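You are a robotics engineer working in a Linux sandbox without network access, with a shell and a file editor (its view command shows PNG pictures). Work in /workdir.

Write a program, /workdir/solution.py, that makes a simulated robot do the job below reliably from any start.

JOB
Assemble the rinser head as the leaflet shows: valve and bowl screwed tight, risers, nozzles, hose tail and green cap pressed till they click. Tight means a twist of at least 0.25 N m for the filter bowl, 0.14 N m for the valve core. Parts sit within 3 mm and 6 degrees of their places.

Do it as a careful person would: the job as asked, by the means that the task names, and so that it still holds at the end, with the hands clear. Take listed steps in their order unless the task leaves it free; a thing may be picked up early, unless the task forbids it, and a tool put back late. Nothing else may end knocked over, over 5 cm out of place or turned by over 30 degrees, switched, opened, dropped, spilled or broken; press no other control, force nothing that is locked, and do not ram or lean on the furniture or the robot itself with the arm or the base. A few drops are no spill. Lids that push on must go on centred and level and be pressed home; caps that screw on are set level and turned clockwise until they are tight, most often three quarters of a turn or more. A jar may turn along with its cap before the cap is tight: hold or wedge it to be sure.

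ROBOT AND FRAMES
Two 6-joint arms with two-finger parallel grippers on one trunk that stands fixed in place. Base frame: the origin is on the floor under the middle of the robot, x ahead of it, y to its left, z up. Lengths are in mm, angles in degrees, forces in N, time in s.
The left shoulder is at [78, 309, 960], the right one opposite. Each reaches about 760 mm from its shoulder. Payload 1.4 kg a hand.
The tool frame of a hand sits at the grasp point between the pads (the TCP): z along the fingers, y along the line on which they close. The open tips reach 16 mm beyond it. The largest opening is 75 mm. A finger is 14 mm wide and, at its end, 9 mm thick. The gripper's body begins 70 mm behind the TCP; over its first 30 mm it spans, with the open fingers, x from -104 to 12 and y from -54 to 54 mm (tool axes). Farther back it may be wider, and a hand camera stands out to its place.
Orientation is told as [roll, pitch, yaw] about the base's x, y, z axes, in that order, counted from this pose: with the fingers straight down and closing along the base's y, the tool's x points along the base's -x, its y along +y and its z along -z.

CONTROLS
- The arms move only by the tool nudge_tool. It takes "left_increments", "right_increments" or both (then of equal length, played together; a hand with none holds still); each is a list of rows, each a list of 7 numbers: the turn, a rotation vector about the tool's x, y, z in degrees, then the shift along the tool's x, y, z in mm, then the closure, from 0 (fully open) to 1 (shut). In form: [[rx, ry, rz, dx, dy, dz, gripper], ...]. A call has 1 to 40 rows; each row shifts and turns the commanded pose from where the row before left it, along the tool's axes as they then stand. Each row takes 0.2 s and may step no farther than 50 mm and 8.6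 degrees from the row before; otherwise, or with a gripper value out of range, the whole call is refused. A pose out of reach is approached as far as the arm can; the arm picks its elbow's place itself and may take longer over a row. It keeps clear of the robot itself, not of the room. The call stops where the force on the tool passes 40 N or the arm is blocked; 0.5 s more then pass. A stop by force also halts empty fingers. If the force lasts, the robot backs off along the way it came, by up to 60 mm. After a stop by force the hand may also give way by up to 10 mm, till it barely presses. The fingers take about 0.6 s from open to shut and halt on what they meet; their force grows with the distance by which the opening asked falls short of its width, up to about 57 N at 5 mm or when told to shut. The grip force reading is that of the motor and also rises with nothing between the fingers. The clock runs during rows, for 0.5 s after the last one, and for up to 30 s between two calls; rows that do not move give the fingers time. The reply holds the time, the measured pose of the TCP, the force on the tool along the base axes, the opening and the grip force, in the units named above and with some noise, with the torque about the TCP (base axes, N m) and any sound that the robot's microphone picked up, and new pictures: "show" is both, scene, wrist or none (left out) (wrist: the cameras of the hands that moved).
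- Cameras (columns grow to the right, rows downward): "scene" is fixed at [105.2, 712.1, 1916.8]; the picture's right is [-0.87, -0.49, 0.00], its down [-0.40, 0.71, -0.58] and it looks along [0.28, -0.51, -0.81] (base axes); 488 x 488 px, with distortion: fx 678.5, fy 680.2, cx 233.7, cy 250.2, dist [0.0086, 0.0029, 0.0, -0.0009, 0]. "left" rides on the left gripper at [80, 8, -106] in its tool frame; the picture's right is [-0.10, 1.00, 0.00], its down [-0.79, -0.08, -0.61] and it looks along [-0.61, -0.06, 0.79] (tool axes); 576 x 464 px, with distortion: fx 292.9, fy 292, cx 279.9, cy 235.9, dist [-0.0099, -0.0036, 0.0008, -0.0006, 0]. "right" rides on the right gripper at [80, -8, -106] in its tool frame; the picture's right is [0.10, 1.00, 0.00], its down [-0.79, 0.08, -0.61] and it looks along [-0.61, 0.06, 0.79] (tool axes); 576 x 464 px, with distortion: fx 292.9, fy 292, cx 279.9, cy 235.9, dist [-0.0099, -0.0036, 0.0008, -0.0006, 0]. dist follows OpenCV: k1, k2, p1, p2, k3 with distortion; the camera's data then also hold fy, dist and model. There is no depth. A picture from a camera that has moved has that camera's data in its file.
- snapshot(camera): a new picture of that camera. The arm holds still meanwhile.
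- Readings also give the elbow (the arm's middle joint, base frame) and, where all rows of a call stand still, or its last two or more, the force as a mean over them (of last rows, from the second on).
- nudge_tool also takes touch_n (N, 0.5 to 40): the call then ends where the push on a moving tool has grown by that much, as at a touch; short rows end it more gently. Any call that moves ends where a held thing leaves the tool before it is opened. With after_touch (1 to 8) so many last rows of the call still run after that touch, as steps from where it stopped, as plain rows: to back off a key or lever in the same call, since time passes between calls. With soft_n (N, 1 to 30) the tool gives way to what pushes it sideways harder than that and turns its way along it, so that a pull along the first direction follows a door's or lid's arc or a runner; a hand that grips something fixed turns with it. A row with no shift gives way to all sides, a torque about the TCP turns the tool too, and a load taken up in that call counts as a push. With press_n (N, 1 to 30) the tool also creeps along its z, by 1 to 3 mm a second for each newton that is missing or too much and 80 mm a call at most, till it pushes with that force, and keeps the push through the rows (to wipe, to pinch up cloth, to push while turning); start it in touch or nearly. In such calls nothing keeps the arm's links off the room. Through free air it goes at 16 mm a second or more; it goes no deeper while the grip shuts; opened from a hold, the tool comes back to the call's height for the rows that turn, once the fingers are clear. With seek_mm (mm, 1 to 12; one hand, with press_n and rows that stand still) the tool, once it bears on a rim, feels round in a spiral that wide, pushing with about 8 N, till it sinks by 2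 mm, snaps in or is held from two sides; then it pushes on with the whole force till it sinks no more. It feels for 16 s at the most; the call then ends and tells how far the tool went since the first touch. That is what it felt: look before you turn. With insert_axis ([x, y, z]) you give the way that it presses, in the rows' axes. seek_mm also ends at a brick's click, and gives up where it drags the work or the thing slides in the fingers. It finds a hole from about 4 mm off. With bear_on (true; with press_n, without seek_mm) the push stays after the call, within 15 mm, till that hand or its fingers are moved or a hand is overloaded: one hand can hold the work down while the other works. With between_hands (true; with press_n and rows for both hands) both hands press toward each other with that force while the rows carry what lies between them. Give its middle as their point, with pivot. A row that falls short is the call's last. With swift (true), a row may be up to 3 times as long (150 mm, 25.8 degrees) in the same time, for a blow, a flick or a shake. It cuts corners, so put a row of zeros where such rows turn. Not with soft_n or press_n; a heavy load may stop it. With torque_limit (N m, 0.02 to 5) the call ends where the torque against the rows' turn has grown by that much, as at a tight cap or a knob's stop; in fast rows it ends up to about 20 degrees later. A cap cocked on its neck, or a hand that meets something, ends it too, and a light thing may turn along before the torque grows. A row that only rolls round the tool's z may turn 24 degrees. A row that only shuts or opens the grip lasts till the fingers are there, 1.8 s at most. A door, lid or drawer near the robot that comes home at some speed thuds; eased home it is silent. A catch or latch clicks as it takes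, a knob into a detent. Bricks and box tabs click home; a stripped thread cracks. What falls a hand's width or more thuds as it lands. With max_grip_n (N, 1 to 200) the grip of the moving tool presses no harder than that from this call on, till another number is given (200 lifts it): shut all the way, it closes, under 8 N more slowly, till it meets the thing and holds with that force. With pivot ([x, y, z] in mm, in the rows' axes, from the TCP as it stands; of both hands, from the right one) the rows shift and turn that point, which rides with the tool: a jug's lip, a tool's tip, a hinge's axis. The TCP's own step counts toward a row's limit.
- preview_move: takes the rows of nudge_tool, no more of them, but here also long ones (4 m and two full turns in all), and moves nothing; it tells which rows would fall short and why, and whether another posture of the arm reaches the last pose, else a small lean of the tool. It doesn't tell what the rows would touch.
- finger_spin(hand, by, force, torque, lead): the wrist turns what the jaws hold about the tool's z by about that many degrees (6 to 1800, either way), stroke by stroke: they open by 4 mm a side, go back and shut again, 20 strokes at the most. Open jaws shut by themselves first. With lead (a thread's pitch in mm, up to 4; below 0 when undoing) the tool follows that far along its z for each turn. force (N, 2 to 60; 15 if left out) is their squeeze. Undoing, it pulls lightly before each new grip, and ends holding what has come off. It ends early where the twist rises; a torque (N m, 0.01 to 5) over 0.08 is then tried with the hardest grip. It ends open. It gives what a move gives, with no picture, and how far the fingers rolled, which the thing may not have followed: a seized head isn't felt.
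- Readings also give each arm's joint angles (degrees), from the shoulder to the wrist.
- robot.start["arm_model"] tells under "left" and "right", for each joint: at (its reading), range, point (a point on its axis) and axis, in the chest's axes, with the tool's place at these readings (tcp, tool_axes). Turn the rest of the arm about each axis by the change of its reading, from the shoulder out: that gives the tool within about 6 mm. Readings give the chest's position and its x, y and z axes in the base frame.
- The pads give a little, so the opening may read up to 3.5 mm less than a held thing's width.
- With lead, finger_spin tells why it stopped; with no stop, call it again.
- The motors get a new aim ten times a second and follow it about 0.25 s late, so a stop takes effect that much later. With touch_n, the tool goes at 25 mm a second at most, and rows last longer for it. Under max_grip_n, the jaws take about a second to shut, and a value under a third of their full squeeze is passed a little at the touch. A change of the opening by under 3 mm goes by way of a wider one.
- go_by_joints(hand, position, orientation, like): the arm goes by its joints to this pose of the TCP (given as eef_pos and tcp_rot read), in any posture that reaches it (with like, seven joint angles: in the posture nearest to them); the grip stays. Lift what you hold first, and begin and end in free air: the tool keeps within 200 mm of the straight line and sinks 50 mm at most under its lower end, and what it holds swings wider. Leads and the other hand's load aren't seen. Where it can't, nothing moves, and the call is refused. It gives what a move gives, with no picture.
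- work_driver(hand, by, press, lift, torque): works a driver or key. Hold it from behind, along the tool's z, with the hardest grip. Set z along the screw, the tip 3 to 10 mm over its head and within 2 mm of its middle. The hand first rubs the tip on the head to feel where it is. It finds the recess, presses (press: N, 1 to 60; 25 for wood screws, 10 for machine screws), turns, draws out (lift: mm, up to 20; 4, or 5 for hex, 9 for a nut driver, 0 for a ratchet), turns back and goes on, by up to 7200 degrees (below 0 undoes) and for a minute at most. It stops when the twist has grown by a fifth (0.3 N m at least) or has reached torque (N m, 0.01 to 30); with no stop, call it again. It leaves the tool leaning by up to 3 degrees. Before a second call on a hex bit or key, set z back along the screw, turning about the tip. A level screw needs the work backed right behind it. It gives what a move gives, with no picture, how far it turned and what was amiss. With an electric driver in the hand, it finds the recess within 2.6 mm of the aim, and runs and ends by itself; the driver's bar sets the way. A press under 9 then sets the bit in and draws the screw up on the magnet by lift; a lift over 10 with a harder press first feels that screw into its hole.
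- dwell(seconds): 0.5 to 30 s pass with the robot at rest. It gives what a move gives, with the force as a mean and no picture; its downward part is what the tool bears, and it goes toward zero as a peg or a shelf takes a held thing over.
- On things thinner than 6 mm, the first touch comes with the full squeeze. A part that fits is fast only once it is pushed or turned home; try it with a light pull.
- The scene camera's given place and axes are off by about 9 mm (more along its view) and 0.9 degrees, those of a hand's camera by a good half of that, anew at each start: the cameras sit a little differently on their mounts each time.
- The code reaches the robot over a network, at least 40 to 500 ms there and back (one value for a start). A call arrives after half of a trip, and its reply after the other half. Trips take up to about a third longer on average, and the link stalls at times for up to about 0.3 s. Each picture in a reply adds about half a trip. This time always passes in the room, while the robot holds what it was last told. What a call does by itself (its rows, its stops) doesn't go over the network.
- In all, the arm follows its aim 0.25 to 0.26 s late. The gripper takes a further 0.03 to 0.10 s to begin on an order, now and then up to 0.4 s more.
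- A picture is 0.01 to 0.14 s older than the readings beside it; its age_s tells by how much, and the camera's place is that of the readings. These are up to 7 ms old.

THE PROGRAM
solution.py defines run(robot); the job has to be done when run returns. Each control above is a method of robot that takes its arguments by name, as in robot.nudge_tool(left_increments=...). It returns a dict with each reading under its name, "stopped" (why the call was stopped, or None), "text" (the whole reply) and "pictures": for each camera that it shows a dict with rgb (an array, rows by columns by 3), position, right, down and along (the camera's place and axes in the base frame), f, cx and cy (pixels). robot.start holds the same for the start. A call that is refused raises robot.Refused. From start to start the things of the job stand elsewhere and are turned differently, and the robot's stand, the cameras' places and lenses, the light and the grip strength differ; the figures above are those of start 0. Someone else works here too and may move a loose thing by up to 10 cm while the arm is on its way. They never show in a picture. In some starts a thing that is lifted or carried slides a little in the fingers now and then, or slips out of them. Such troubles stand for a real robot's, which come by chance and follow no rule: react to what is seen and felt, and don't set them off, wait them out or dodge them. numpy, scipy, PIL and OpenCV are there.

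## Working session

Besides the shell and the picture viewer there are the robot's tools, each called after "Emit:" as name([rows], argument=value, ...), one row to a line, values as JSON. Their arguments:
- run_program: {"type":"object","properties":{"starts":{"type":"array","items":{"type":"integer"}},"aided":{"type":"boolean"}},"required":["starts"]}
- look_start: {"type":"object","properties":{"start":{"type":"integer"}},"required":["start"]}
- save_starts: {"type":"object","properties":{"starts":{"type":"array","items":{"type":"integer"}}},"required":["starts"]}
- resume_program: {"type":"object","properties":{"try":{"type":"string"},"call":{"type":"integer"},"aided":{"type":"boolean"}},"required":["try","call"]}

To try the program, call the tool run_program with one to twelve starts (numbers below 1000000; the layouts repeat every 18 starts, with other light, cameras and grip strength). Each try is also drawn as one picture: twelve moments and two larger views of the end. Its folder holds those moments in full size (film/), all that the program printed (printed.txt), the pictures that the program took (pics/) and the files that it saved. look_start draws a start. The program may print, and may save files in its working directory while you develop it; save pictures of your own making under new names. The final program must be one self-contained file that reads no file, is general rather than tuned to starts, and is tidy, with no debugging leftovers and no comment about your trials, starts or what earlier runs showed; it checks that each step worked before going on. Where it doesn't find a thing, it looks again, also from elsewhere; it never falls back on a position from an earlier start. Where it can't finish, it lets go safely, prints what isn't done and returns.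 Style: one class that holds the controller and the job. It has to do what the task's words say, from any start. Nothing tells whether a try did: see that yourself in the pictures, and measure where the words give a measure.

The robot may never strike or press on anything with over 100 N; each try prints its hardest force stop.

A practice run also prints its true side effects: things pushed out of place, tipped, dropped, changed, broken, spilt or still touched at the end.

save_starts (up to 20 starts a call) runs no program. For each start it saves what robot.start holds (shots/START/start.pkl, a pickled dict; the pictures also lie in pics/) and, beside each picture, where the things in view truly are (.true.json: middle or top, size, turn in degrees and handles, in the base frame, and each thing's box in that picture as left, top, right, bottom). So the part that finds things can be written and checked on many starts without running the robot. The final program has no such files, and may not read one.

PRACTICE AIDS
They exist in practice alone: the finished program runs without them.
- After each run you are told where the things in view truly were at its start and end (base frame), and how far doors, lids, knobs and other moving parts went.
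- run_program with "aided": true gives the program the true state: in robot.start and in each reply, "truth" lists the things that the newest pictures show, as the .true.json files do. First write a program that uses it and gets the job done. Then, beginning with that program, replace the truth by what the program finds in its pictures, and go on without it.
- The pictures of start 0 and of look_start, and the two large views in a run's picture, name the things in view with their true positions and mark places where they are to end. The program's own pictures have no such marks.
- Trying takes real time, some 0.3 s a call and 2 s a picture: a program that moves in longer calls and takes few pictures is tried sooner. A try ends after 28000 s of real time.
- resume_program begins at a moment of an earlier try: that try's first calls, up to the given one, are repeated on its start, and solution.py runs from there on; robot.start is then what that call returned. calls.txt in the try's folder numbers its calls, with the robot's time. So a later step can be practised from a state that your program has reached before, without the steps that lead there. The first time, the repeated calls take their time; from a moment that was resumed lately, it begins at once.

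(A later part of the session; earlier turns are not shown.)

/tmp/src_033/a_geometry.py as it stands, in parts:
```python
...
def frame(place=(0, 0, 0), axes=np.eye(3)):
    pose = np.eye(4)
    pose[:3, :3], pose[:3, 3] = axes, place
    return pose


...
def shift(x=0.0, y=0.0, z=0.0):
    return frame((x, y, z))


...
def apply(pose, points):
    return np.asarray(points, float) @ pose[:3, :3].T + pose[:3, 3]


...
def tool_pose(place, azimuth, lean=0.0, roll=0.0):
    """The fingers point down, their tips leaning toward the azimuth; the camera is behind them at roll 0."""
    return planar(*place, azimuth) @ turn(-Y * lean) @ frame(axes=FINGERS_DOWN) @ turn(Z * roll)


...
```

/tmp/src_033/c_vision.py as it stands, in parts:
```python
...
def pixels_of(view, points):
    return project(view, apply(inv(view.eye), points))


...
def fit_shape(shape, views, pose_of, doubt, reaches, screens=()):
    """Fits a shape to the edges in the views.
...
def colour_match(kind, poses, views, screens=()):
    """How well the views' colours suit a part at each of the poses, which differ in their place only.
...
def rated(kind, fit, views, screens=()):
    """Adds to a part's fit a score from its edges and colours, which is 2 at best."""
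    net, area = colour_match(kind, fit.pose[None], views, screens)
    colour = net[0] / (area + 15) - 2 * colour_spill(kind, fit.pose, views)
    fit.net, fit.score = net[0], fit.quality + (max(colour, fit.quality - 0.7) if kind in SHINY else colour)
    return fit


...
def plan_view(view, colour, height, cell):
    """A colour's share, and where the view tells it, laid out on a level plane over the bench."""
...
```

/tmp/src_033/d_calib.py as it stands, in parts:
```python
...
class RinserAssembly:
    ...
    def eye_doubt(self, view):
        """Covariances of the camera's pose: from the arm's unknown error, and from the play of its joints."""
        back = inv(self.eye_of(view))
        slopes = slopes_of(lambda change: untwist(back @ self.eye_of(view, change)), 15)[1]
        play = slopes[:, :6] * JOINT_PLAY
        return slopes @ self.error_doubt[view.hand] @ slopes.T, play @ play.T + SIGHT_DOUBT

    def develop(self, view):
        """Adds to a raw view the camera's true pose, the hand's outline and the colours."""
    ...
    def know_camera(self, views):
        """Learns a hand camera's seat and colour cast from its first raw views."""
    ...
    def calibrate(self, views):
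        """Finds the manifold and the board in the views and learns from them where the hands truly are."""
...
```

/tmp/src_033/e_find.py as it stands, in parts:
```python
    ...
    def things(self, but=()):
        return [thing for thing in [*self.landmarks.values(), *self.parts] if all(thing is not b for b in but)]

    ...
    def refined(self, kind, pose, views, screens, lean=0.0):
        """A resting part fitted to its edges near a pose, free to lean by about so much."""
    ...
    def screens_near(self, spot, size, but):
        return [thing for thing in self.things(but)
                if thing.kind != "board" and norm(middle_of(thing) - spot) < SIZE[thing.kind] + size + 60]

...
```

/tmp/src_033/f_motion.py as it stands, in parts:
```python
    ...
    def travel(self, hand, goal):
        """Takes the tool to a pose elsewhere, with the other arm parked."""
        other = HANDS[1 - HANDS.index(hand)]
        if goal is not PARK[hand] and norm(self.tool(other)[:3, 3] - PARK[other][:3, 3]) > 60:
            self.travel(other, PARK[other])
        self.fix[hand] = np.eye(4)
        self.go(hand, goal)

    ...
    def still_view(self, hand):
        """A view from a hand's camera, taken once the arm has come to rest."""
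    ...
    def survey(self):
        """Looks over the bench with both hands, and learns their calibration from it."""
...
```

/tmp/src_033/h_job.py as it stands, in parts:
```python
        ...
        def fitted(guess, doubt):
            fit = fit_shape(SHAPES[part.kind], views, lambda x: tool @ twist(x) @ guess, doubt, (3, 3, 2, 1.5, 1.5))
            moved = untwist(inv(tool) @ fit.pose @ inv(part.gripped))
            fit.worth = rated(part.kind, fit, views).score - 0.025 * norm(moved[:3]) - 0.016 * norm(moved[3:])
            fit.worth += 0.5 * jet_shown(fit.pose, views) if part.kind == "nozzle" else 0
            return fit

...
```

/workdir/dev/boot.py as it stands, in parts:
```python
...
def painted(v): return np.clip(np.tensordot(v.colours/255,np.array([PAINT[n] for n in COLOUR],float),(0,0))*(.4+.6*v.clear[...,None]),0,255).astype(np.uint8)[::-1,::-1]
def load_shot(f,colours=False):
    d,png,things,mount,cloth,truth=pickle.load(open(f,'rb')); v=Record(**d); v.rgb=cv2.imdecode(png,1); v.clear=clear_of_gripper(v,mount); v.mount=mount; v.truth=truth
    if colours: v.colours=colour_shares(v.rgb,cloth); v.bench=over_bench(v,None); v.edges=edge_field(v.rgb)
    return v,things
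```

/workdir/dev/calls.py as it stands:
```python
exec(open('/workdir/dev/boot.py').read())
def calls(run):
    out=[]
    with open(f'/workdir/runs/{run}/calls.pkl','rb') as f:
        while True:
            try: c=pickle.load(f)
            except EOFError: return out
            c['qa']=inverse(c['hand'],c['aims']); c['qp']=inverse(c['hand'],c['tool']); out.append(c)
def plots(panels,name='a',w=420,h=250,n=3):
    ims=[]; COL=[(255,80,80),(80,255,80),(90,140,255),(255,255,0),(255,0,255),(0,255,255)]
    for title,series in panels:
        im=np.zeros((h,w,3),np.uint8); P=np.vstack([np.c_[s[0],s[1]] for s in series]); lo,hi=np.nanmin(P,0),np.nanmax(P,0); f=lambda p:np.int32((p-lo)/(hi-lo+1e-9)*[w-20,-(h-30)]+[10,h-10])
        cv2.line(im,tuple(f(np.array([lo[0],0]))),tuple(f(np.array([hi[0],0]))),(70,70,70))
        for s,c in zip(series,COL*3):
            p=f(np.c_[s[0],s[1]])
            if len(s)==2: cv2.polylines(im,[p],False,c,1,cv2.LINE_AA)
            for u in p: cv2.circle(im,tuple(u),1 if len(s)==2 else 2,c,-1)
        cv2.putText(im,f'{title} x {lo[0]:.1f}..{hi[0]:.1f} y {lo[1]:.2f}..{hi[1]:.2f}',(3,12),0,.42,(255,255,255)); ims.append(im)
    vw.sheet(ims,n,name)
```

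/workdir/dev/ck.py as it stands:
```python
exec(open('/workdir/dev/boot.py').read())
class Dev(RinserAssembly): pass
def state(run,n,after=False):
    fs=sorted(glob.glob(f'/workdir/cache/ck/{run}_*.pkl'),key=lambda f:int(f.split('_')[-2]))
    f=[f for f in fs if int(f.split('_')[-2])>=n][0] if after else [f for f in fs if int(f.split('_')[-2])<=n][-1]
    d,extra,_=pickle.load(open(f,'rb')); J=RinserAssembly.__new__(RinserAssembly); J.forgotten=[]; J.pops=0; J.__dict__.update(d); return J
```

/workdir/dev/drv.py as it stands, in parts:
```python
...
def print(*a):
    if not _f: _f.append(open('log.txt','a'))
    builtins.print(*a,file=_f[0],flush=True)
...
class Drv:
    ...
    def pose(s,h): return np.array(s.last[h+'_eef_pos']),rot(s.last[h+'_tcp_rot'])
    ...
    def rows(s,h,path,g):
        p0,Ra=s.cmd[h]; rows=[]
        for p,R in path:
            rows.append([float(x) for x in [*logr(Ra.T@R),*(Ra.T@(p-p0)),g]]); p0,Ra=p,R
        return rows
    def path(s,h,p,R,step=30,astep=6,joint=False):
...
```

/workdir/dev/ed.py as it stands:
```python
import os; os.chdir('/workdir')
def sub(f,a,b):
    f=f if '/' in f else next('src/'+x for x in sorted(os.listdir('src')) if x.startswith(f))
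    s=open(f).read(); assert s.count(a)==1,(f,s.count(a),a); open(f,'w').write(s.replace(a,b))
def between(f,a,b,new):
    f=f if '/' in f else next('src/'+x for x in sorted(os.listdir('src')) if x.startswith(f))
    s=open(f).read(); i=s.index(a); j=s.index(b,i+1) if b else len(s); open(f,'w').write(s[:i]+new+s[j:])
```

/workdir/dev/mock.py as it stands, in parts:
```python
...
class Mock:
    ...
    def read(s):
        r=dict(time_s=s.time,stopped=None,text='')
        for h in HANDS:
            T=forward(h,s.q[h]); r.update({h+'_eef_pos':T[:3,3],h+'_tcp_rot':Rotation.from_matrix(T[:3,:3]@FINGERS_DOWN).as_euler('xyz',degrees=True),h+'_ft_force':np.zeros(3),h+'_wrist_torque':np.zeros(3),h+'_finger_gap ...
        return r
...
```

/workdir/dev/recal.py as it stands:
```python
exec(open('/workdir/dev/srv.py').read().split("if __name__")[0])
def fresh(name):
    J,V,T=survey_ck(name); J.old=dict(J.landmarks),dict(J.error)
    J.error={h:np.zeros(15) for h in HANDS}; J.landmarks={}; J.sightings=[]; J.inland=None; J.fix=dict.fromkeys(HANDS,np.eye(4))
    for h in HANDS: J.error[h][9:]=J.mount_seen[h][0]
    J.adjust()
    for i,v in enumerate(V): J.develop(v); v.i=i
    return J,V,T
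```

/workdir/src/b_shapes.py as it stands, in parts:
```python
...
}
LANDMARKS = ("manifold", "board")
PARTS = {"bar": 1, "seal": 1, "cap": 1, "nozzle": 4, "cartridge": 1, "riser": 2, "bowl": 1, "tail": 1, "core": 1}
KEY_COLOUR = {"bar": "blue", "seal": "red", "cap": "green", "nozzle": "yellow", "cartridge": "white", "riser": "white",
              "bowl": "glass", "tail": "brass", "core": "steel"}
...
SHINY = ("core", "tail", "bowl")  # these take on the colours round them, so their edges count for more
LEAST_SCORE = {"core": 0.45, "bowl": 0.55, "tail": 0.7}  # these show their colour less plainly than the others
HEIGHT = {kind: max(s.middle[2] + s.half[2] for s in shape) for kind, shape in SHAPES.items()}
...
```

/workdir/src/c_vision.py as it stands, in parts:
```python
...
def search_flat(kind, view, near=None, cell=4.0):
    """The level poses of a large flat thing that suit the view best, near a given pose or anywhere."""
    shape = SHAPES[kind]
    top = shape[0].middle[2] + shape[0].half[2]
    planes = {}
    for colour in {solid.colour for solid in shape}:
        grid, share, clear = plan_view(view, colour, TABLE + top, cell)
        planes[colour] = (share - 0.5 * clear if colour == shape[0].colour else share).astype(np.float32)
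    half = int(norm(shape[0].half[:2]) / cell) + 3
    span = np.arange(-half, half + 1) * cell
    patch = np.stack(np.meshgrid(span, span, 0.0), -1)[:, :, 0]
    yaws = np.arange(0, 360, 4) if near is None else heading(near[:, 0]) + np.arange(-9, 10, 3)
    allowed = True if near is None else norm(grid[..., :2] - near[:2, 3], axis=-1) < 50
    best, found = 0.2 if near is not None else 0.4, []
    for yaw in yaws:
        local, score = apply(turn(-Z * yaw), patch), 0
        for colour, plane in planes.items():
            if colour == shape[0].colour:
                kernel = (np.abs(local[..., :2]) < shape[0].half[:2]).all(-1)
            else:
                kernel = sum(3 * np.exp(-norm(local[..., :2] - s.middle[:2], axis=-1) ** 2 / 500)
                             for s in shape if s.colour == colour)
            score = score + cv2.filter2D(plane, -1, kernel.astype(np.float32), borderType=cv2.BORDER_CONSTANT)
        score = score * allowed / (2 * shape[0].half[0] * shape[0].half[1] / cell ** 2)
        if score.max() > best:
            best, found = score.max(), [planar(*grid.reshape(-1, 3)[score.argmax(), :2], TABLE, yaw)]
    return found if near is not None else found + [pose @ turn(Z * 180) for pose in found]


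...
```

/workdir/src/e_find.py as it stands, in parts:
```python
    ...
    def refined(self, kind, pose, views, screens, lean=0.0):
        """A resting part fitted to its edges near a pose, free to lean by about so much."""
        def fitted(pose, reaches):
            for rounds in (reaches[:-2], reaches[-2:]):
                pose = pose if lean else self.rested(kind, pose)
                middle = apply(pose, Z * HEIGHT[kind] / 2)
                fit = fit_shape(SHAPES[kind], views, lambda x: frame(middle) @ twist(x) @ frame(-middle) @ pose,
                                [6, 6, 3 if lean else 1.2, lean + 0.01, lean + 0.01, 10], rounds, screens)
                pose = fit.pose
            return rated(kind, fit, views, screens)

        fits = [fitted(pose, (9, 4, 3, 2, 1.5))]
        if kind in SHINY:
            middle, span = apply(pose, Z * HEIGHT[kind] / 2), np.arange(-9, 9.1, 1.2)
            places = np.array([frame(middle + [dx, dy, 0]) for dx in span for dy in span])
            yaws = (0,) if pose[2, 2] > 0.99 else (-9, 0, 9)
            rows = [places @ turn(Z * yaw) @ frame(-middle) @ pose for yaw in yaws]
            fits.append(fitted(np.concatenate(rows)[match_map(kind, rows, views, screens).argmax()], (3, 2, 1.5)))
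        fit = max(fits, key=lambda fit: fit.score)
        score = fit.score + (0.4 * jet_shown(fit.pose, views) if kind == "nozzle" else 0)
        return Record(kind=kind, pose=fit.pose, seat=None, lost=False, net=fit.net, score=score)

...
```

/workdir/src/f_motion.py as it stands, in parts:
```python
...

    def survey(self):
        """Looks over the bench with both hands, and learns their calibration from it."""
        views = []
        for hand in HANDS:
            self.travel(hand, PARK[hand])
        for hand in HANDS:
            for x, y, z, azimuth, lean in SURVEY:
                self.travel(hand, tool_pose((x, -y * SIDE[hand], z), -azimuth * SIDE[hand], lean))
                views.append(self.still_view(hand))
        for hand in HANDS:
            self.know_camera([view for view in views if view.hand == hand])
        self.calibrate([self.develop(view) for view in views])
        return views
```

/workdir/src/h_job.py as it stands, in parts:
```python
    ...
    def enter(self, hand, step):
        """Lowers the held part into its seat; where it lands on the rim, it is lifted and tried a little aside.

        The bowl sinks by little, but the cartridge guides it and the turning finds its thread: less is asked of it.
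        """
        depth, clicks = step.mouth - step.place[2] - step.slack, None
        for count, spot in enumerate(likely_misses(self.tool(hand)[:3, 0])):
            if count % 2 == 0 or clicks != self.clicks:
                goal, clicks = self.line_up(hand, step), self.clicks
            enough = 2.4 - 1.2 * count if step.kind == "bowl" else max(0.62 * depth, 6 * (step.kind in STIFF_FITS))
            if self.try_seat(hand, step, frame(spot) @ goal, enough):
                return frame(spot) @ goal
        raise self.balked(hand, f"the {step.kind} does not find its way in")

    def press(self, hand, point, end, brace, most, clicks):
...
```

```bash
cd /workdir; cat /tmp/bash_jobs.1000/794b15bd8ef7/stdout; kill -- -$(cat /tmp/bash_jobs.1000/794b15bd8ef7/pid); grep -n -A40 "MOVE bar" runs/033_start41/log.txt | cut -c1-190 | head -60; ls runs/033_start41/my | head -50 | grep bar | grep jpg | tr '\n' ' '
```

```text
027_0 LRxRRR   LRxRRR   LLLL     LLxLLxR 
027_4 LRRRRR   LRxRRRR  xLLR     LLLLRxR 
029_5 LxRRR    LxRRR    LLLLR    LLLLxR  
029_12 LRRRRR   LRRRRR   LLLLR    LLLLxR  
029_2 LLRRxRR  LLRRxRR  LLLLLxR  LLLLLxR 
032_20 LLRRRR   LLRRRR   LLLLLxR  LLLLLxR 
39:MOVE bar left to [414.  36. 765.] 7 > 0 cost 16 t 286.3
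40-  bearings True [0.1 0.9 0.4]
41-  ## track bar err [-0.5 49.4 -0.4] tilt 0.0/0 yaw -89.0  [-23.1 -18.8   0. ] OTHER
42:MOVE bar left to [414.  36. 765.] -10 > -10 cost 16 t 298.3
43-  bearings True [-0.1  0.7  1.1]
44-  ## track bar err [-0.6 49.5 -0.1] tilt 0.0/0 yaw -89.0  [-0.1  0.1  0.2] same
45-  arrive 1 [-0.  0.5 3.2]
46-  ## held bar err [ 0.7 50.7  2.1] tilt 1.9/2 yaw -89.0  d [ 2.6  0.  -1.6  0. ] q 0.62 s 1.18
47-  ## held bar err [ 0.  48.   1.7] tilt 1.0/2 yaw -90.0  d [-0.9 -0.1  1.5 -0.5] q 0.64 s 1.09
48-  bearings True [ 0.5  1.7 -0.5]
49:MOVE bar right final -10 > -10 cost 8 t 333.8
50-  bearings True [ 2.6 -5.2 -1.6]
51-  ## track bar err [ 1.2 49.   0.4] tilt 0.0/1 yaw -90.0  [ 1.3 -0.5  1.1] same
52-  arrive 1 [0.7 0.5 2.4]
53-  ## held bar err [ 0.2 48.9  1.4] tilt 0.9/1 yaw -91.0  d [ 1.7  0.3 -0.7 -0.6] q 0.71 s 1.33
54-  ## held bar err [47.6 -9.2 -0.4] tilt 0.8/0 yaw 167.0 [-49.2  44.1  67.4] d [-0.3 -0.3  0.6 -0. ] q 0.75 s 1.23
55-  bearings True [-1.4  0.6  0.9]
56-  ## held bar err [46.3 -8.  -0.9] tilt 0.6/0 yaw 167.0 [-50.4  44.8  53.4] d [-0.1 -0.   0.1 -0.1] q 0.80 s 1.27
57-  bearings True [ 0.7 -0.7  0.4]
58-  TRY bar False n 4 [-2.9 -1.5 0.2] [-4.7 -0.8 -1.8] low 4:[0.2 0.3 -0.2] press 8.0 [-5.2 0.3 10.1] clicks 2
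59-  TRY bar False n 4 [-2.2 0.2 -1.6] [0.4 0. -1.1] low 4:[0.1 -0.1 -0.3] press 8.0 [-0.3 -0. 10.3] clicks 2
60-  ## held bar err [48.1 -9.4 -0.9] tilt 0.5/0 yaw 167.0 [-50.1  43.8  70.4] d [-0.  -0.   0.   0.2] q 0.74 s 1.22
61-  bearings True [-1.4  0.1  0.3]
62-  ## held bar err [46.5 -9.1 -0.9] tilt 0.4/0 yaw 167.0 [-50.4  44.8  55.4] d [-0. -0. -0. -0.] q 0.77 s 1.23
63-  bearings True [0.5 0.6 1.2]
64-  TRY bar False n 4 [-0.3 -0.2 1.7] [-2.7 0.1 -1.] low 4:[0.3 0. 0.1] press 8.0 [-4.  1.7 10.4] clicks 2
65-  TRY bar False n 3 [-0.1 -0.7 3.6] [-0.4 -0.1 -0.4] low 4:[-0.  0.4 0.3] press 8.0 [-1.5 0.1 10.9] clicks 2
66-  ## held bar err [47.6 -9.1 -1.4] tilt 0.3/1 yaw 167.0 [-48.4  45.3  73.4] d [-0.   0.  -0.   0.3] q 0.79 s 1.27
67-  bearings True [-1.1  0.1  1.4]
68-  ## held bar err [46.2 -9.8 -0.4] tilt 0.8/0 yaw 167.0 [-51.1  43.6  53.4] d [-0.  -0.   0.  -0.1] q 0.80 s 1.28
69-  bearings True [0.7 1.  0.2]
70-  TRY bar False n 2 [-0.3 0.3 4.] [-3.9 0.2 -0.8] low 4:[0.2 -0. -0.4] press 8.0 [-3.4 -0.8 10.7] clicks 2
71-  TRY bar False n 4 [-1.2 -0.3 2.1] [-0.2 0.1 2.3] low 4:[0.  0.1 -0.3] press 8.0 [-1.4 0.1 13.4] clicks 2
72-  ## held bar err [47.2 -8.6  1.5] tilt 0.7/2 yaw 167.0 [-49.2  44.1  68.4] d [ 0.7  0.   0.3 -0.5] q 0.61 s 1.20
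73-  bearings True [-1.4  0.3  0.9]
74-  ## held bar err [44.8 -7.6 -0.1] tilt 1.3/1 yaw 167.0 [-51.1  43.6  50.4] d [-0.1 -0.   0.5 -0.6] q 0.71 s 1.23
75-  bearings True [ 1.  -1.3  0.9]
76-  TRY bar False n 4 [-2.4 -0.9 0.4] [-2.9 1.2 -0.5] low 4:[0.  0.1 -0.3] press 8.0 [-4.  3. 10.3] clicks 2
77-  TRY bar False n 4 [-4.1 -1.2 -1.2] [0.8 -0.6 -0.6] low 4:[0.2 -0.5 0.3] press 8.0 [0.3 -0.9 10.8] clicks 2
78-  ## held bar err [48.5 -8.7 -1.9] tilt 1.0/1 yaw 167.0 [-49.9  42.9  70.4] d [-0.5 -0.   0.3  0.8] q 0.73 s 1.23
79-  bearings True [-1.5  0.1  1. ]
80-  ## held bar err [46.5 -9.9 -1. ] tilt 0.3/0 yaw 167.0 [-49.6  46.   55.4] d [-0.1  0.   0.1 -0.1] q 0.74 s 1.20
81-  bearings True [0.5 0.3 0.6]
82-  TRY bar False n 4 [-1.1 -0.1 -0.5] [-0.3 0.5 -1.] low 4:[0.2 -1.3 -0.1] press 8.0 [-0.6 -0.9 10.7] clicks 2
83-  TRY bar False n 4 [-0.4 -0.9 2.1] [-0.8 -0.1 -1.] low 4:[-0.  0.2 -0.1] press 8.0 [-1.9 -0.1 9.9] clicks 2
84-  ## held bar err [47.8 -9.5 -1.4] tilt 1.1/1 yaw 167.0 [-51.1  43.6  66.4] d [-0.2 -0.  -0.1  0.7] q 0.74 s 1.24
85-  bearings True [-0.9  0.3  0.5]
86-  ## held bar err [47.5 -9.8 -1.3] tilt 0.6/1 yaw 167.0 [-50.6  45.8  55.4] d [-0.1 -0.   0.2 -0.2] q 0.67 s 1.09
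87-  bearings True [-0.2  0.9  0.8]
88-  TRY bar False n 4 [-0.6 -0.1 2.5] [-0.8 -0.3 -1.6] low 4:[0.2 0. 0.2] press 8.0 [-1.9 0.1 9.6] clicks 2
89-  TRY bar False n 4 [1.7 -0.6 7.2] [-1.9 -1. -1.] low 4:[-0.  0.3 -0.2] press 8.0 [-2.2 0.2 9.2] clicks 2
--
98:MOVE bar right final -10 > -10 cost 15 t 707.8
99-  bearings True [ 1.2 -2.9 -0.2]
100-  ## track bar err [48.1 -0.1 -0.4] tilt 0.0/0 yaw 179.0 [-113.9  115.3  -24.6] [ 0.8 -1.4 -0.1] same
101-  arrive 1 [-1.2 -0.2 0.]
102-  ## held bar err [48.  -0.3  0.4] tilt 0.4/0 yaw 180.0 [-113.6  114.4    7.4] d [ 1.5 -0.   0.1  0.2] q 0.79 s 1.35
103-  ## held bar err [ 47.3 -10.   -1.1] tilt 0.7/0 yaw 167.0 [-49.7  41.9  64.4] d [-0.4  0.   0.6 -0.3] q 0.81 s 1.29
104-  bearings True [-0.3  0.5  1.5]
105-  ## held bar err [ 47.4 -10.7  -0. ] tilt 0.6/1 yaw 167.0 [-50.6  45.8  52.4] d [ 0. -0.  0.  0.] q 0.84 s 1.32
0147_look_bar.jpg 0150_look_bar.jpg 0158_held_bar.jpg 0161_held_bar.jpg 0174_look_bar.jpg 0182_held_bar.jpg 0185_held_bar.jpg 0188_held_bar.jpg 0215_held_bar.jpg 0218_held_bar.jpg 0244_held_bar.jpg 0247_held_bar.jpg 
```

```bash
cd /workdir; export OMP_NUM_THREADS=1 OPENBLAS_NUM_THREADS=1; head -3 runs/033_start41/log.txt | cut -c1-200; cat dev/pv.py; python3 dev/pv.py 033_41:147,150,158,174,182,188
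```

```text
FOUND 13 [('nozzle', 90), ('bowl', 8)]
CHECKPOINT survey call 49
MOVE riser right final 8 > 8 cost 8 t 112.0
import cv2,numpy as np,sys,glob
fs=[]
for a in sys.argv[1:]:
    if ':' in a:
        r,ns=a.split(':'); r=r.replace('_','_start')
        for n in ns.split(','): fs+=sorted(glob.glob(f'/workdir/runs/{r}/my/{int(n):04d}_*.jpg'))[:1]
    else: fs.append(a)
ims=[cv2.resize(cv2.imread(f),(576,464),interpolation=cv2.INTER_AREA) for f in fs]
k=min(3,len(ims)); ims+=[np.zeros_like(ims[0])]*(-len(ims)%k)
cv2.imwrite('/workdir/v/a.png',np.vstack([np.hstack(ims[i:i+k]) for i in range(0,len(ims),k)]))
```

View /workdir/v/a.png

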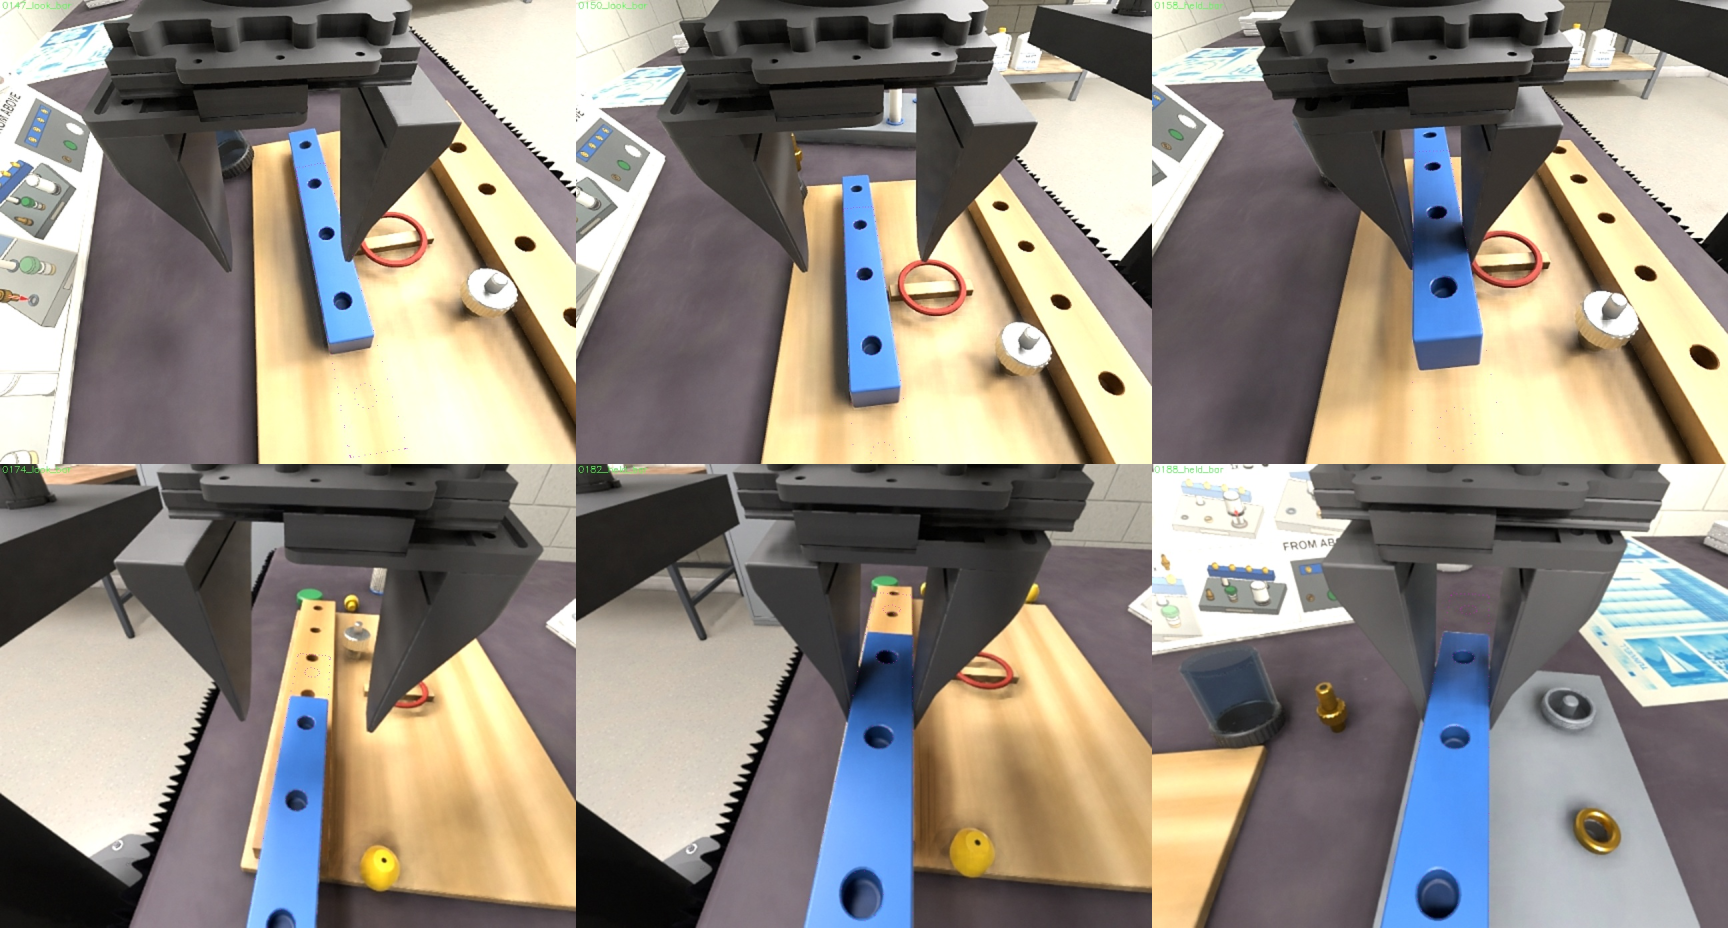

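```bash
cd /workdir; export OMP_NUM_THREADS=1 OPENBLAS_NUM_THREADS=1; cat > /tmp/e.py <<'EOF'
exec(open('/workdir/dev/ed.py').read())
sub('c_vision',"""    planes = {}
    for colour in {solid.colour for solid in shape}:
        grid, share, clear = plan_view(view, colour, TABLE + top, cell)
        planes[colour] = (share - 0.5 * clear if colour == shape[0].colour else share).astype(np.float32)
""","""    planes = {}
    for colour in {solid.colour for solid in shape}:
        grid, planes[colour], clear = plan_view(view, colour, TABLE + top, cell)
    covered = sum(plan_view(view, colour, TABLE + top, cell)[1] for colour in LOADS.get(kind, ()))
    planes[shape[0].colour] += 0.5 * (np.minimum(covered, 1) - clear)
""")
sub('c_vision',"best, found = 0.2 if near is not None else 0.4, []","best, found = 0.2 if near is not None else 0.28, []")
sub('b_',"""LANDMARKS = ("manifold", "board")
""","""LANDMARKS = ("manifold", "board")
LOADS = {"board": ("blue", "red", "yellow", "green", "brass", "glass")}  # colours of what may lie on a landmark
""")
sub('e_',"""        fit = max(fits, key=lambda fit: fit.score)
        score =""","""        if kind == "bar":  # its holes also match where it is off by one of them
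            fits += [fitted(fits[0].pose @ shift(side * np.diff(BAR_HOLES)[0]), (4, 3, 2, 1.5)) for side in (1, -1)]
        fit = max(fits, key=lambda fit: fit.score + 0.08 * (kind == "bar" and fit is fits[0]))
        score =""")
EOF
python3 /tmp/e.py; cat > /tmp/t.py <<'EOF'
exec(open('/workdir/dev/recal.py').read())
for n in sys.argv[1:]:
    t0=time.time(); J,V,T=fresh(n); J.calibrate(V)
    print(n,[(s.kind[0],s.view.i) for s in J.sightings],[(k,(l.pose[:2,3]-[t for t in T if t['kind']==k][0]['centre'][:2]).round(1)) for k,l in J.landmarks.items()],{h:np.sqrt(np.trace(J.eye_doubt([v for v in V if v.hand==h][5])[0][:3,:3])).round(1) for h in HANDS},round(time.time()-t0),flush=True)
EOF
python3 /tmp/t.py 033_34 027_16 033_33; cat > /tmp/t2.py <<'EOF'
exec(open('/workdir/dev/ck.py').read())
for f in sorted(glob.glob('/workdir/runs/033_start*/my/*look_bar.pkl')):
    run=f.split('/')[3]
    if '34' in run: continue
    n=int(os.path.basename(f)[:4])
    if n>400: continue
    J=state(run,n); v,things=load_shot(f,True); bar=[p for p in J.parts if p.kind=='bar'][0]; pose=things[0][1]
    sc=J.screens_near(apply(pose,Z*13),100,[bar]); out=[]
    for dx in (0,50,-50):
        r=J.refined('bar',pose@shift(dx),[v],sc); out.append(((inv(pose)@r.pose)[0,3].round(),round(r.score,2)))
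    print(run,n,[(float(a),float(b)) for a,b in out],flush=True)
EOF
python3 /tmp/t2.py
```

```text
033_34 [('m', 13), ('m', 9), ('m', 7), ('b', 11), ('b', 5), ('b', 0), ('m', 12), ('b', 6), ('b', 3), ('b', 10), ('b', 12)] [('manifold', array([1.1, 0.6])), ('board', array([-0.5, -0.7]))] {'left': np.float64(2.3), 'right': np.float64(2.2)} 18
027_16 [('m', 13), ('m', 12), ('m', 9), ('m', 7), ('b', 5), ('b', 11), ('b', 0), ('b', 3), ('b', 12), ('b', 6), ('b', 10)] [('manifold', array([-0.1,  0.3])), ('board', array([-2.8, -0.3]))] {'left': np.float64(2.4), 'right': np.float64(2.2)} 14
033_33 [('m', 10), ('m', 7), ('m', 12), ('m', 13), ('b', 6), ('b', 5), ('b', 3), ('b', 12), ('m', 4), ('b', 0)] [('manifold', array([-0.7, -0.7])), ('board', array([ 0.1, -0.6]))] {'left': np.float64(2.2), 'right': np.float64(2.2)} 15
033_start30 153 [(-0.0, 1.73), (0.0, 1.73), (0.0, 1.73)]
033_start30 184 [(0.0, 1.85), (-0.0, 1.85), (0.0, 1.85)]
033_start31 166 [(-0.0, 1.94), (-0.0, 1.94), (-0.0, 1.94)]
033_start31 191 [(-0.0, 1.83), (-0.0, 1.82), (-0.0, 1.83)]
033_start32 174 [(-0.0, 1.61), (-0.0, 1.61), (-0.0, 1.61)]
033_start32 200 [(0.0, 1.9), (-0.0, 1.9), (0.0, 1.9)]
033_start33 155 [(-0.0, 1.9), (-0.0, 1.9), (0.0, 1.9)]
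033_start33 179 [(0.0, 1.75), (-0.0, 1.76), (0.0, 1.76)]
033_start33 182 [(0.0, 1.67), (0.0, 1.67), (-0.0, 1.66)]
033_start33 192 [(-0.0, 1.89), (-0.0, 1.9), (-0.0, 1.9)]
033_start33 195 [(-0.0, 1.87), (0.0, 1.87), (0.0, 1.87)]
033_start33 219 [(0.0, 1.74), (0.0, 1.72), (0.0, 1.74)]
033_start35 163 [(-0.0, 1.86), (-0.0, 1.86), (-0.0, 1.86)]
033_start35 190 [(0.0, 1.79), (-0.0, 1.81), (0.0, 1.79)]
033_start35 372 [(0.0, 1.72), (0.0, 1.72), (0.0, 1.73)]
033_start37 183 [(-0.0, 1.76), (-0.0, 1.77), (-0.0, 1.77)]
033_start37 211 [(0.0, 1.57), (-0.0, 1.6), (0.0, 1.58)]
033_start41 147 [(-50.0, 1.7), (-0.0, 0.94), (-50.0, 1.7)]
033_start41 150 [(-50.0, 1.81), (0.0, 1.19), (-50.0, 1.81)]
033_start41 174 [(50.0, 1.83), (50.0, 1.82), (-0.0, 1.17)]
033_start41 380 [(-50.0, 1.8), (-0.0, 1.07), (-50.0, 1.79)]
033_start43 198 [(-0.0, 1.54), (-0.0, 1.54), (-0.0, 1.54)]
033_start43 224 [(0.0, 1.89), (0.0, 1.89), (-51.0, 1.05)]
033_start44 175 [(-0.0, 1.66), (-0.0, 1.66), (-0.0, 1.67)]
033_start44 201 [(0.0, 1.89), (0.0, 1.89), (-0.0, 1.89)]
033_start45 200 [(-0.0, 1.87), (-0.0, 1.86), (-0.0, 1.86)]
033_start45 224 [(0.0, 1.69), (-0.0, 1.68), (9.0, 1.06)]
033_start46 180 [(-0.0, 1.22), (-2.0, 1.09), (-0.0, 1.23)]
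033_start46 206 [(-0.0, 1.88), (-0.0, 1.87), (-0.0, 1.86)]
```

```bash
cd /workdir; cat > /tmp/e.py <<'EOF'
exec(open('/workdir/dev/ed.py').read())
between('f_','    def survey(self):',None,'''    def survey(self):
        """Looks over the bench with both hands, and learns their calibration from it.

        It looks again from elsewhere if a landmark has not shown, or a hand has seen too little of them.
        """
        views = []
        for hand in HANDS:
            self.travel(hand, PARK[hand])
        for inward in (0, 70):
            for hand in HANDS:
                for x, y, z, azimuth, lean in SURVEY:
                    self.travel(hand, tool_pose((x, (inward - y) * SIDE[hand], z), -azimuth * SIDE[hand], lean))
                    views.append(self.still_view(hand))
            for hand in (hand for hand in HANDS if hand not in self.cloth):
                self.know_camera([view for view in views if view.hand == hand])
            self.sightings.clear()
            self.calibrate([self.develop(view) for view in views])
            seers = [sighting.view.hand for sighting in self.sightings]
            if len(self.landmarks) == len(LANDMARKS) and min(map(seers.count, HANDS)) > 1:
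                break
        return views

''')
sub('h_',"""                return frame(spot) @ goal
        raise self.balked""","""                return frame(spot) @ goal
        self.held[hand].lost = True
        raise self.balked""")
EOF
python3 /tmp/e.py; python3 dev/lint.py; cat dev/sh.py | head -20; grep -n -B3 -A12 "track cartridge.*LOST" runs/033_start{30,44}/log.txt -h | cut -c1-170; grep -n -A30 "SETBACK the right hand met" runs/033_start30/log.txt | cut -c1-210 | head -40
```

```text
unused globals []
undefined attrs set() unused {'work'}
long [] lines 2420
exec(open('/workdir/dev/calls.py').read())
def show(run,a,b):
    print(run)
    for c in calls(run):
        if a<=c['n']<=b:
            T=c['true']; print(c['n'],c['t'],'<'.join(c['chain'][:4]),c['hand'][0],T[:3,3].round(1),'z',T[:3,2].round(2),'yhead %.0f'%heading(T[:3,1]),'F',c['F'],'dq',(c['qa'][-1]-c['q']).round(1),c['stop'] or '')
show(sys.argv[1],int(sys.argv[2]),int(sys.argv[3]))
172-CHECKPOINT step 7 call 498
173-MOVE cartridge right final 0 > 0 cost 8 t 841.1
174-  bearings True [ 2.2 -3.4  0.5]
175:  ## track cartridge err [-1.1 -1.3 -1.3] tilt 0.0/0 yaw -69.0 [  64.  -142.   -24.6] [0. 0. 0.] LOST
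176-  ## GAP cartridge err [-1.1 -1.3 -1.3] tilt 0.0/0 yaw -69.0 [  64.  -142.   -24.6]
177-SETBACK the cartridge does not show where it was | advance pick t 855.3
178-LOOKOVER
179-  bearings True [ 0.6 -0.1  0.8]
180-  bearings True [-0.  -0.1  0.1]
181-  ## GAP cartridge err [-1.1 -1.3 -1.3] tilt 0.0/0 yaw -69.0 [  64.  -142.   -24.6]
182-  bearings True [ 0.5 -0.6  1.5]
183-  bearings True [ 0.1 -0.2 -0.1]
184-  ## GAP cartridge err [-1.1 -1.3 -1.3] tilt 0.0/0 yaw -69.0 [  64.  -142.   -24.6]
185-LOOKFOR cartridge again [480.  16. 769.]
186-  bearings True [ 0.3 -1.5 -0.7]
187-  bearings True [-0.2  2.  -0.8]
--
224-  bearings True [-3.7  3.6 -0.8]
225-MOVE cartridge right final -0 > 0 cost 7 t 1105.7
226-  bearings True [0.6 0.2 0.2]
227:  ## track cartridge err [-1.1 -2.   0. ] tilt 0.0/0 yaw -154.0  [0. 0. 0.] LOST
228-  ## GAP cartridge err [-1.1 -2.   0. ] tilt 0.0/0 yaw -154.0 
229-SETBACK the cartridge does not show where it was | advance pick t 1119.3
230-LOOKFOR cartridge again [460.   3. 779.]
231-  bearings True [-0.1 -0.3 -0.3]
232-  bearings True [-0.8 -0.4 -0.2]
233-  ## found cartridge err [ 0.9 -1.2 -0.8] tilt 0.0/0 yaw -154.0  -0.03
234-MOVE cartridge right final -8 > -8 cost 8 t 1132.0
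235-  bearings True [ 0.4 -0.1  0.5]
236-  ## track cartridge err [ 1.5 -1.5  0.5] tilt 0.0/0 yaw -154.0  [ 0.6 -0.3  1.2] same
237-  arrive 2 [0.8 -0.4 2.7]
238-  ## held cartridge err [ 1.5 -3.8 -0.3] tilt 0.2/1 yaw -154.0  d [0.  0.1 1.1 0. ] q 0.72 s 0.74
239-  ## held cartridge err [ 1.2 -0.4 -1.6] tilt 1.1/0 yaw 86.0 [ 68.5 -32.6  38.4] d [-0.5 -0.   0.5 -0.8] q 0.77 s 1.48
354:SETBACK the right hand met something | advance fit enter line_up approach learn learn t 1971.7
355-  ## held tail err [-4.8  2.9  3. ] tilt 0.8/3 yaw -9.0 [  93.  -125.    -1.6] d [-0.2  0.   0.2 -0. ] q 0.66 s 1.54
356-  bearings True [ 4.  -4.1 -0.6]
357-LOOKOVER
358-  bearings True [ 0.2 -0.7  1.2]
359-  bearings True [-0.2 -0.1  0.1]
360-  bearings True [ 0.4 -0.7  1.9]
361-  bearings True [ 0.1 -0.1  0. ]
362-MOVE tail right final -30 > -30 cost 30 t 1998.4
363-  bearings True [ 3.4 -3.  -0.1]
364-  ## track tail err [ 1.  -1.9 -0.2] tilt 0.0/0 yaw -9.0 [  91.  -130.   -24.6] [ 0.2  1.1 -0.2] same
365-  arrive 2 [0.6 -0.6 -0.6]
366-  ## held tail err [ 1.8 -2.   0.4] tilt 0.5/1 yaw -9.0 [  94.  -130.     9.4] d [-0.2  0.3 -0.2 -0.3] q 0.65 s 1.56
367-  ## held tail err [ 0.4  1.8 -1.1] tilt 0.3/1 yaw 41.0 [-90.  -33.   26.4] d [-0.  -0.1 -0.1 -0.3] q 0.68 s 1.60
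368-  bearings True [ 1.1 -0.4  1.6]
369-  ## held tail err [0.9 2.3 0.6] tilt 1.4/2 yaw 41.0 [-85.  -32.    2.4] d [0.  0.  0.  0.3] q 0.72 s 1.64
370-  bearings True [ 1.  -0.9 -0.7]
371-  TRY tail True n 4 [-0.9 1.4 6.8] [0.8 2.2 2.] low 8:[1.2 -2.5 -7.] press 8.0 [0.6 0.7 0.1] clicks 7
372-   low 8:[1.2 -2.5 -7.] press 15.5 [1.3 -0.6 0.6] clicks 7 / 8
373-  bearings True [-0.7 -0.8  0.4]
374-  ## FITTED tail err [-0.2  0.8 -1. ] tilt 0.0/0 yaw 41.0 [-91.  -34.  -10.6] rise 1.7 clicks 7
375-CHECKPOINT step 12 call 1217
376-POKE tail [-90. -35.  59.] 19
377-  bearings True [0.8 1.3 1.4]
378-SETBACK nothing bears the push | secure poke poke press press t 2079.5
379-LOOKOVER
380-  bearings True [ 1.  -0.5  0.7]
381-  bearings True [ 0.1 -0.1  0.1]
382-  bearings True [ 1.6 -1.7 -0.3]
383-  bearings True [-0.5  0.  -0.4]
384-POKE tail [-90. -35.  59.] 19
```

```bash
cd /workdir; export OMP_NUM_THREADS=1 OPENBLAS_NUM_THREADS=1; cat > /tmp/t2.py <<'EOF'
exec(open('/workdir/dev/ck.py').read())
ims=[]; rows=[]
for f in sorted(glob.glob('/workdir/runs/03[23]_start*/my/*look_cartridge.pkl')):
    v,things=load_shot(f,True); pose=things[0][1]
    net,area=colour_match('cartridge',pose[None],[v]); fit=fit_shape(SHAPES['cartridge'],[v],lambda x:pose@frame(x),[2,2,1],(3,2,1.5)); rated('cartridge',fit,[v])
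    u=pixels_of(v,apply(pose,Z*30)); c=lambda im:cv2.resize(cv2.getRectSubPix(np.ascontiguousarray(im),(150,150),(float(u[0]),float(u[1]))),(230,230))[::-1,::-1]
    im=np.vstack([c(v.rgb),c(painted(v)[::-1,::-1])]).copy(); cv2.putText(im,f.split('/')[3][-2:]+' %.2f %.2f q%.2f'%(fit.score,net[0]/(area+1),fit.quality),(3,14),0,.5,(0,255,0),1)
    rows.append((fit.score,im))
rows.sort(key=lambda r:r[0]); print(np.round([r[0] for r in rows],2))
cv2.imwrite('v/a.png',np.hstack([r[1] for r in rows[:6]+rows[-1:]])[...,::-1])
EOF
python3 /tmp/t2.py
```

```text
[0.73 0.73 0.81 0.86 0.93 0.96 1.02 1.11 1.11 1.17 1.24 1.24 1.25 1.28 1.29 1.31 1.33 1.33 1.35 1.36 1.36 1.36 1.36 1.36 1.39 1.39 1.39 1.4  1.4  1.4  1.42 1.42 1.45 1.45 1.48 1.48 1.49 1.49 1.49
 1.51 1.52 1.57]
```

View /workdir/v/a.png

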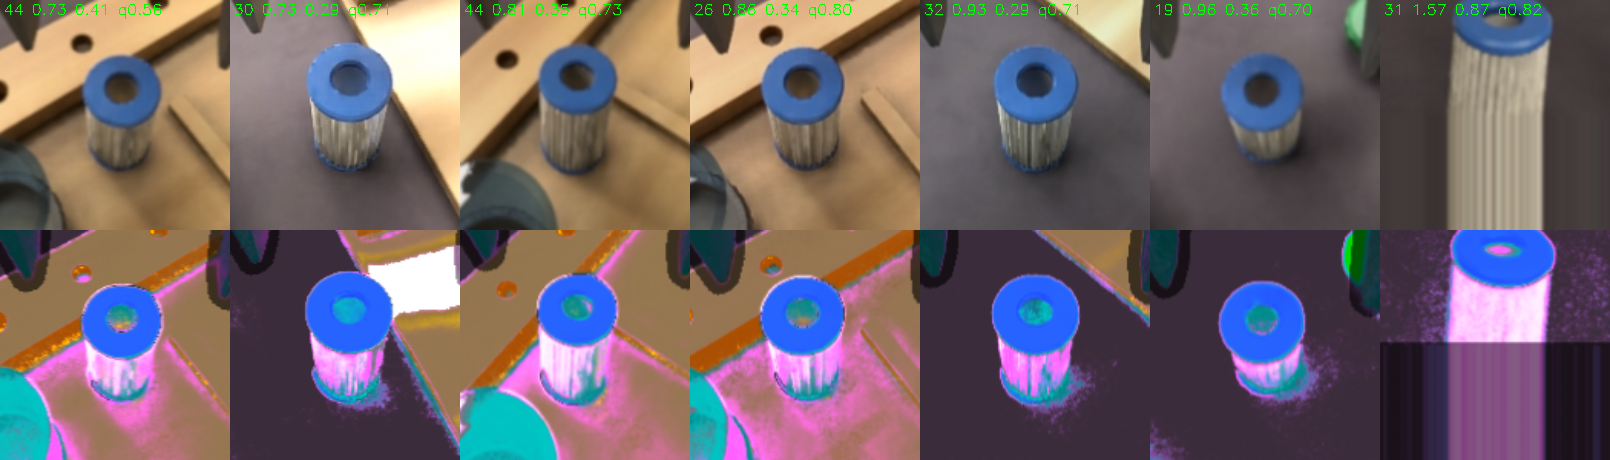

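```bash
cd /workdir; export OMP_NUM_THREADS=1 OPENBLAS_NUM_THREADS=1; python3 - <<'EOF'
exec(open('/workdir/dev/ed.py').read())
sub('b_','LEAST_SCORE = {"core": 0.45, "bowl": 0.55, "tail": 0.7}  # these show their colour less plainly than the others','LEAST_SCORE = {"core": 0.45, "bowl": 0.55, "tail": 0.7, "cartridge": 0.72}  # these show their colour less plainly')
EOF
awk '/MOVE nozzle right final/{c++} c==1' runs/033_start35/log.txt | grep -v "bearings True" | cut -c1-200 | head -48; ls runs/033_start35/my | awk -F_ '$1>205 && $1<375' | grep jpg | tr '\n' ' '
```

```text
MOVE nozzle right final 15 > 15 cost 19 t 417.2
  ## track nozzle err [-0.2  0.3  0.4] tilt 0.0/0 yaw -74.0  [ 0.2 -0.5  0.2] same
  arrive 4 [-0.8 -0.4 -1.6]
  ## held nozzle err [-0.9  0.4  0.5] tilt 0.8/0 yaw -73.0  d [-1.1 -0.  -0.1 -0.1] q 0.67 s 1.45
  ## held nozzle err [1.6 2.2 0.2] tilt 0.4/1 yaw -103.0 [-72.1  45.1  87.9] d [ 0.1  0.  -0.   0.1] q 0.58 s 1.21
  seat [ 0.6  0.7 -0.2]
  ## held nozzle err [-1.   2.9 -0.1] tilt 1.5/1 yaw -104.0 [-69.9  45.   61.9] d [-0.1 -0.   0.1  0. ] q 0.65 s 1.29
  seat [-0.3  0.5  0. ]
[245] 464.8 drive<dip r11  F=[2.9, -0.8, 4.1] g=16.2/57.0 heard: pop
[248] 468.1 drive<push r2  F=[-1.7, -0.5, 5.5] g=16.2/57.5 heard: pop
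[251] 471.6 drive<push r2  F=[-2.3, 0.9, 9.9] g=16.2/56.9 heard: snap
  TRY nozzle None n 4 [-0.8 0.1 1.9] [1.1 0.4 -0.8] low 4:[0.7 0.6 -0.3] clicks 1
SETBACK nothing bears the push | advance fit enter try_seat try_seat press press t 475.1
  ## held nozzle err [-1.5  2.8  0.2] tilt 0.6/1 yaw -43.0 [ -13.  -164.5    4.9] d [-0.  -0.  -0.1 -0.1] q 0.58 s 1.32
  MISS [ -0.81  -1.3  -20.73] q [28.2 61.8 58.1 58.1 74.3 74.7] post [28.   65.03 56.63 57.54 74.14 74.37] F [2.7, 0.3, 9.9]
SETBACK the right hand met something | tidy_up put approach learn learn t 486.8
  ## held nozzle err [-1.6  2.4  0.7] tilt 0.4/0 yaw -63.0 [ -16.1 -163.9    2.9] d [-0.  -0.  -0.  -0.1] q 0.57 s 1.30
  MISS [ -2.7   -5.7  -20.54] q [27.8 52.4 77.  42.2 72.9 95.3] post [27.83 55.38 75.52 42.92 74.   95.05] F [1.4, 0.5, 9.9]
SETBACK the right hand met something | tidy_up put approach learn learn t 495.9
[267] 504.8 drive<go r40  F=[-3.0, -3.5, 0.0] g=16.2/57.4 heard: pop
  ## held nozzle err [-0.8  3.9  0.4] tilt 0.2/1 yaw 137.0 [ -16.6 -164.8    6.9] d [ 0.3 -0.  -0.5  0.1] q 0.82 s 1.49
  MISS [ -3.    -2.73 -12.15] q [ 49.5  62.   60.   55.3 107.1 -83.5] post [ 49.16  63.46  59.42  55.5  105.57 -83.79] F [0.8, 3.3, 7.4]
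SETBACK the right hand met something | tidy_up put approach learn learn t 513.5
  ## held nozzle err [-1.2  2.5  1.1] tilt 0.2/1 yaw 157.0 [ -15.7 -165.3    2.9] d [-0.   0.   0.3  0.1] q 0.69 s 1.24
  MISS [ -1.05  -1.74 -12.58] q [  49.5   52.8   77.9   41.6  107.3 -104.2] post [  49.07   54.24   77.44   41.32  105.63 -104.56] F [-0.1, 2.9, 8.0]
SETBACK the right hand met something | tidy_up put approach learn learn t 522.5
  ## held nozzle err [-2.7  2.3  0.3] tilt 0.3/0 yaw -83.0 [ -16.1 -163.9    4.9] d [-0.1  0.   0.1 -0.1] q 0.60 s 1.38
  MISS [ -3.59  -8.61 -19.88] q [ 29.7  44.9  91.8  28.6  75.5 117. ] post [ 29.56  47.61  90.46  30.2   76.83 116.99] F [0.5, 0.7, 8.5]
SETBACK the right hand met something | tidy_up put approach learn learn t 542.0
  ## held nozzle err [-1.9  2.  -0.1] tilt 0.5/1 yaw -43.0 [ -17.1 -165.6    7.9] d [ 0.1  0.  -0.2 -0.1] q 0.72 s 1.48
LOOKOVER
  ## GAP bar err [ 106.5 -123.5   43. ] tilt 0.0/10 yaw 124.0 [  31.1 -116.1   -7.6]
  ## GAP bar err [ 106.5 -123.5   43. ] tilt 0.0/10 yaw 124.0 [  31.1 -116.1   -7.6]
INSPECT bar
  ## FITTED bar err [ 106.5 -123.5   43. ] tilt 0.0/10 yaw 124.0 [  31.1 -116.1   -7.6] rise None clicks 0
  ## FITTED bar err [ 106.5 -123.5   43. ] tilt 0.0/10 yaw 124.0 [  31.1 -116.1   -7.6] rise None clicks 0
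  ## FITTED bar err [ 106.5 -123.5   43. ] tilt 0.0/10 yaw 124.0 [  31.1 -116.1   -7.6] rise None clicks 0
LOOKFOR bar again [ 544. -195.  813.]
  ## found bar err [-2.2  1.5  3.9] tilt 7.5/10 yaw 124.0 [  31.1 -116.1   -7.6] 0.43
POKE riser [60. 46. 72.] 19
[329] 617.5 drive<lower r2  F=[1.4, 0.3, 0.3] g=7.9/0.1 heard: snap
[330] 618.6 drive<push r2  F=[-0.7, -0.7, 3.5] g=7.9/0.6 heard: pop
   low 8:[2.4 0.6 -5.9] press 18.0 [-2.6 -2.  0.6] clicks 0 / 2
POKE riser [-60.  46.  72.] 19
[346] 638.9 drive<lower r2  F=[3.0, 1.7, 1.8] g=7.6/0.4 heard: snap
   low 2:[-1.8 -2.4 -8.2] press 18.0 [-2.5 -0.3 1.4] clicks 1 / 2
POKE riser [60. 46. 72.] 29
[366] 664.5 drive<push r2  F=[-3.4, -0.9, 6.4] g=7.9/0.1 heard: snap
0219_fitted_bar.jpg 0223_look_nozzle.jpg 0234_held_nozzle.jpg 0237_held_nozzle.jpg 0240_held_nozzle.jpg 0257_held_nozzle.jpg 0263_held_nozzle.jpg 0270_held_nozzle.jpg 0276_held_nozzle.jpg 0283_held_nozzle.jpg 0289_held_nozzle.jpg 0306_fitted_bar.jpg 0309_fitted_bar.jpg 0312_fitted_bar.jpg 0372_look_bar.jpg 
```

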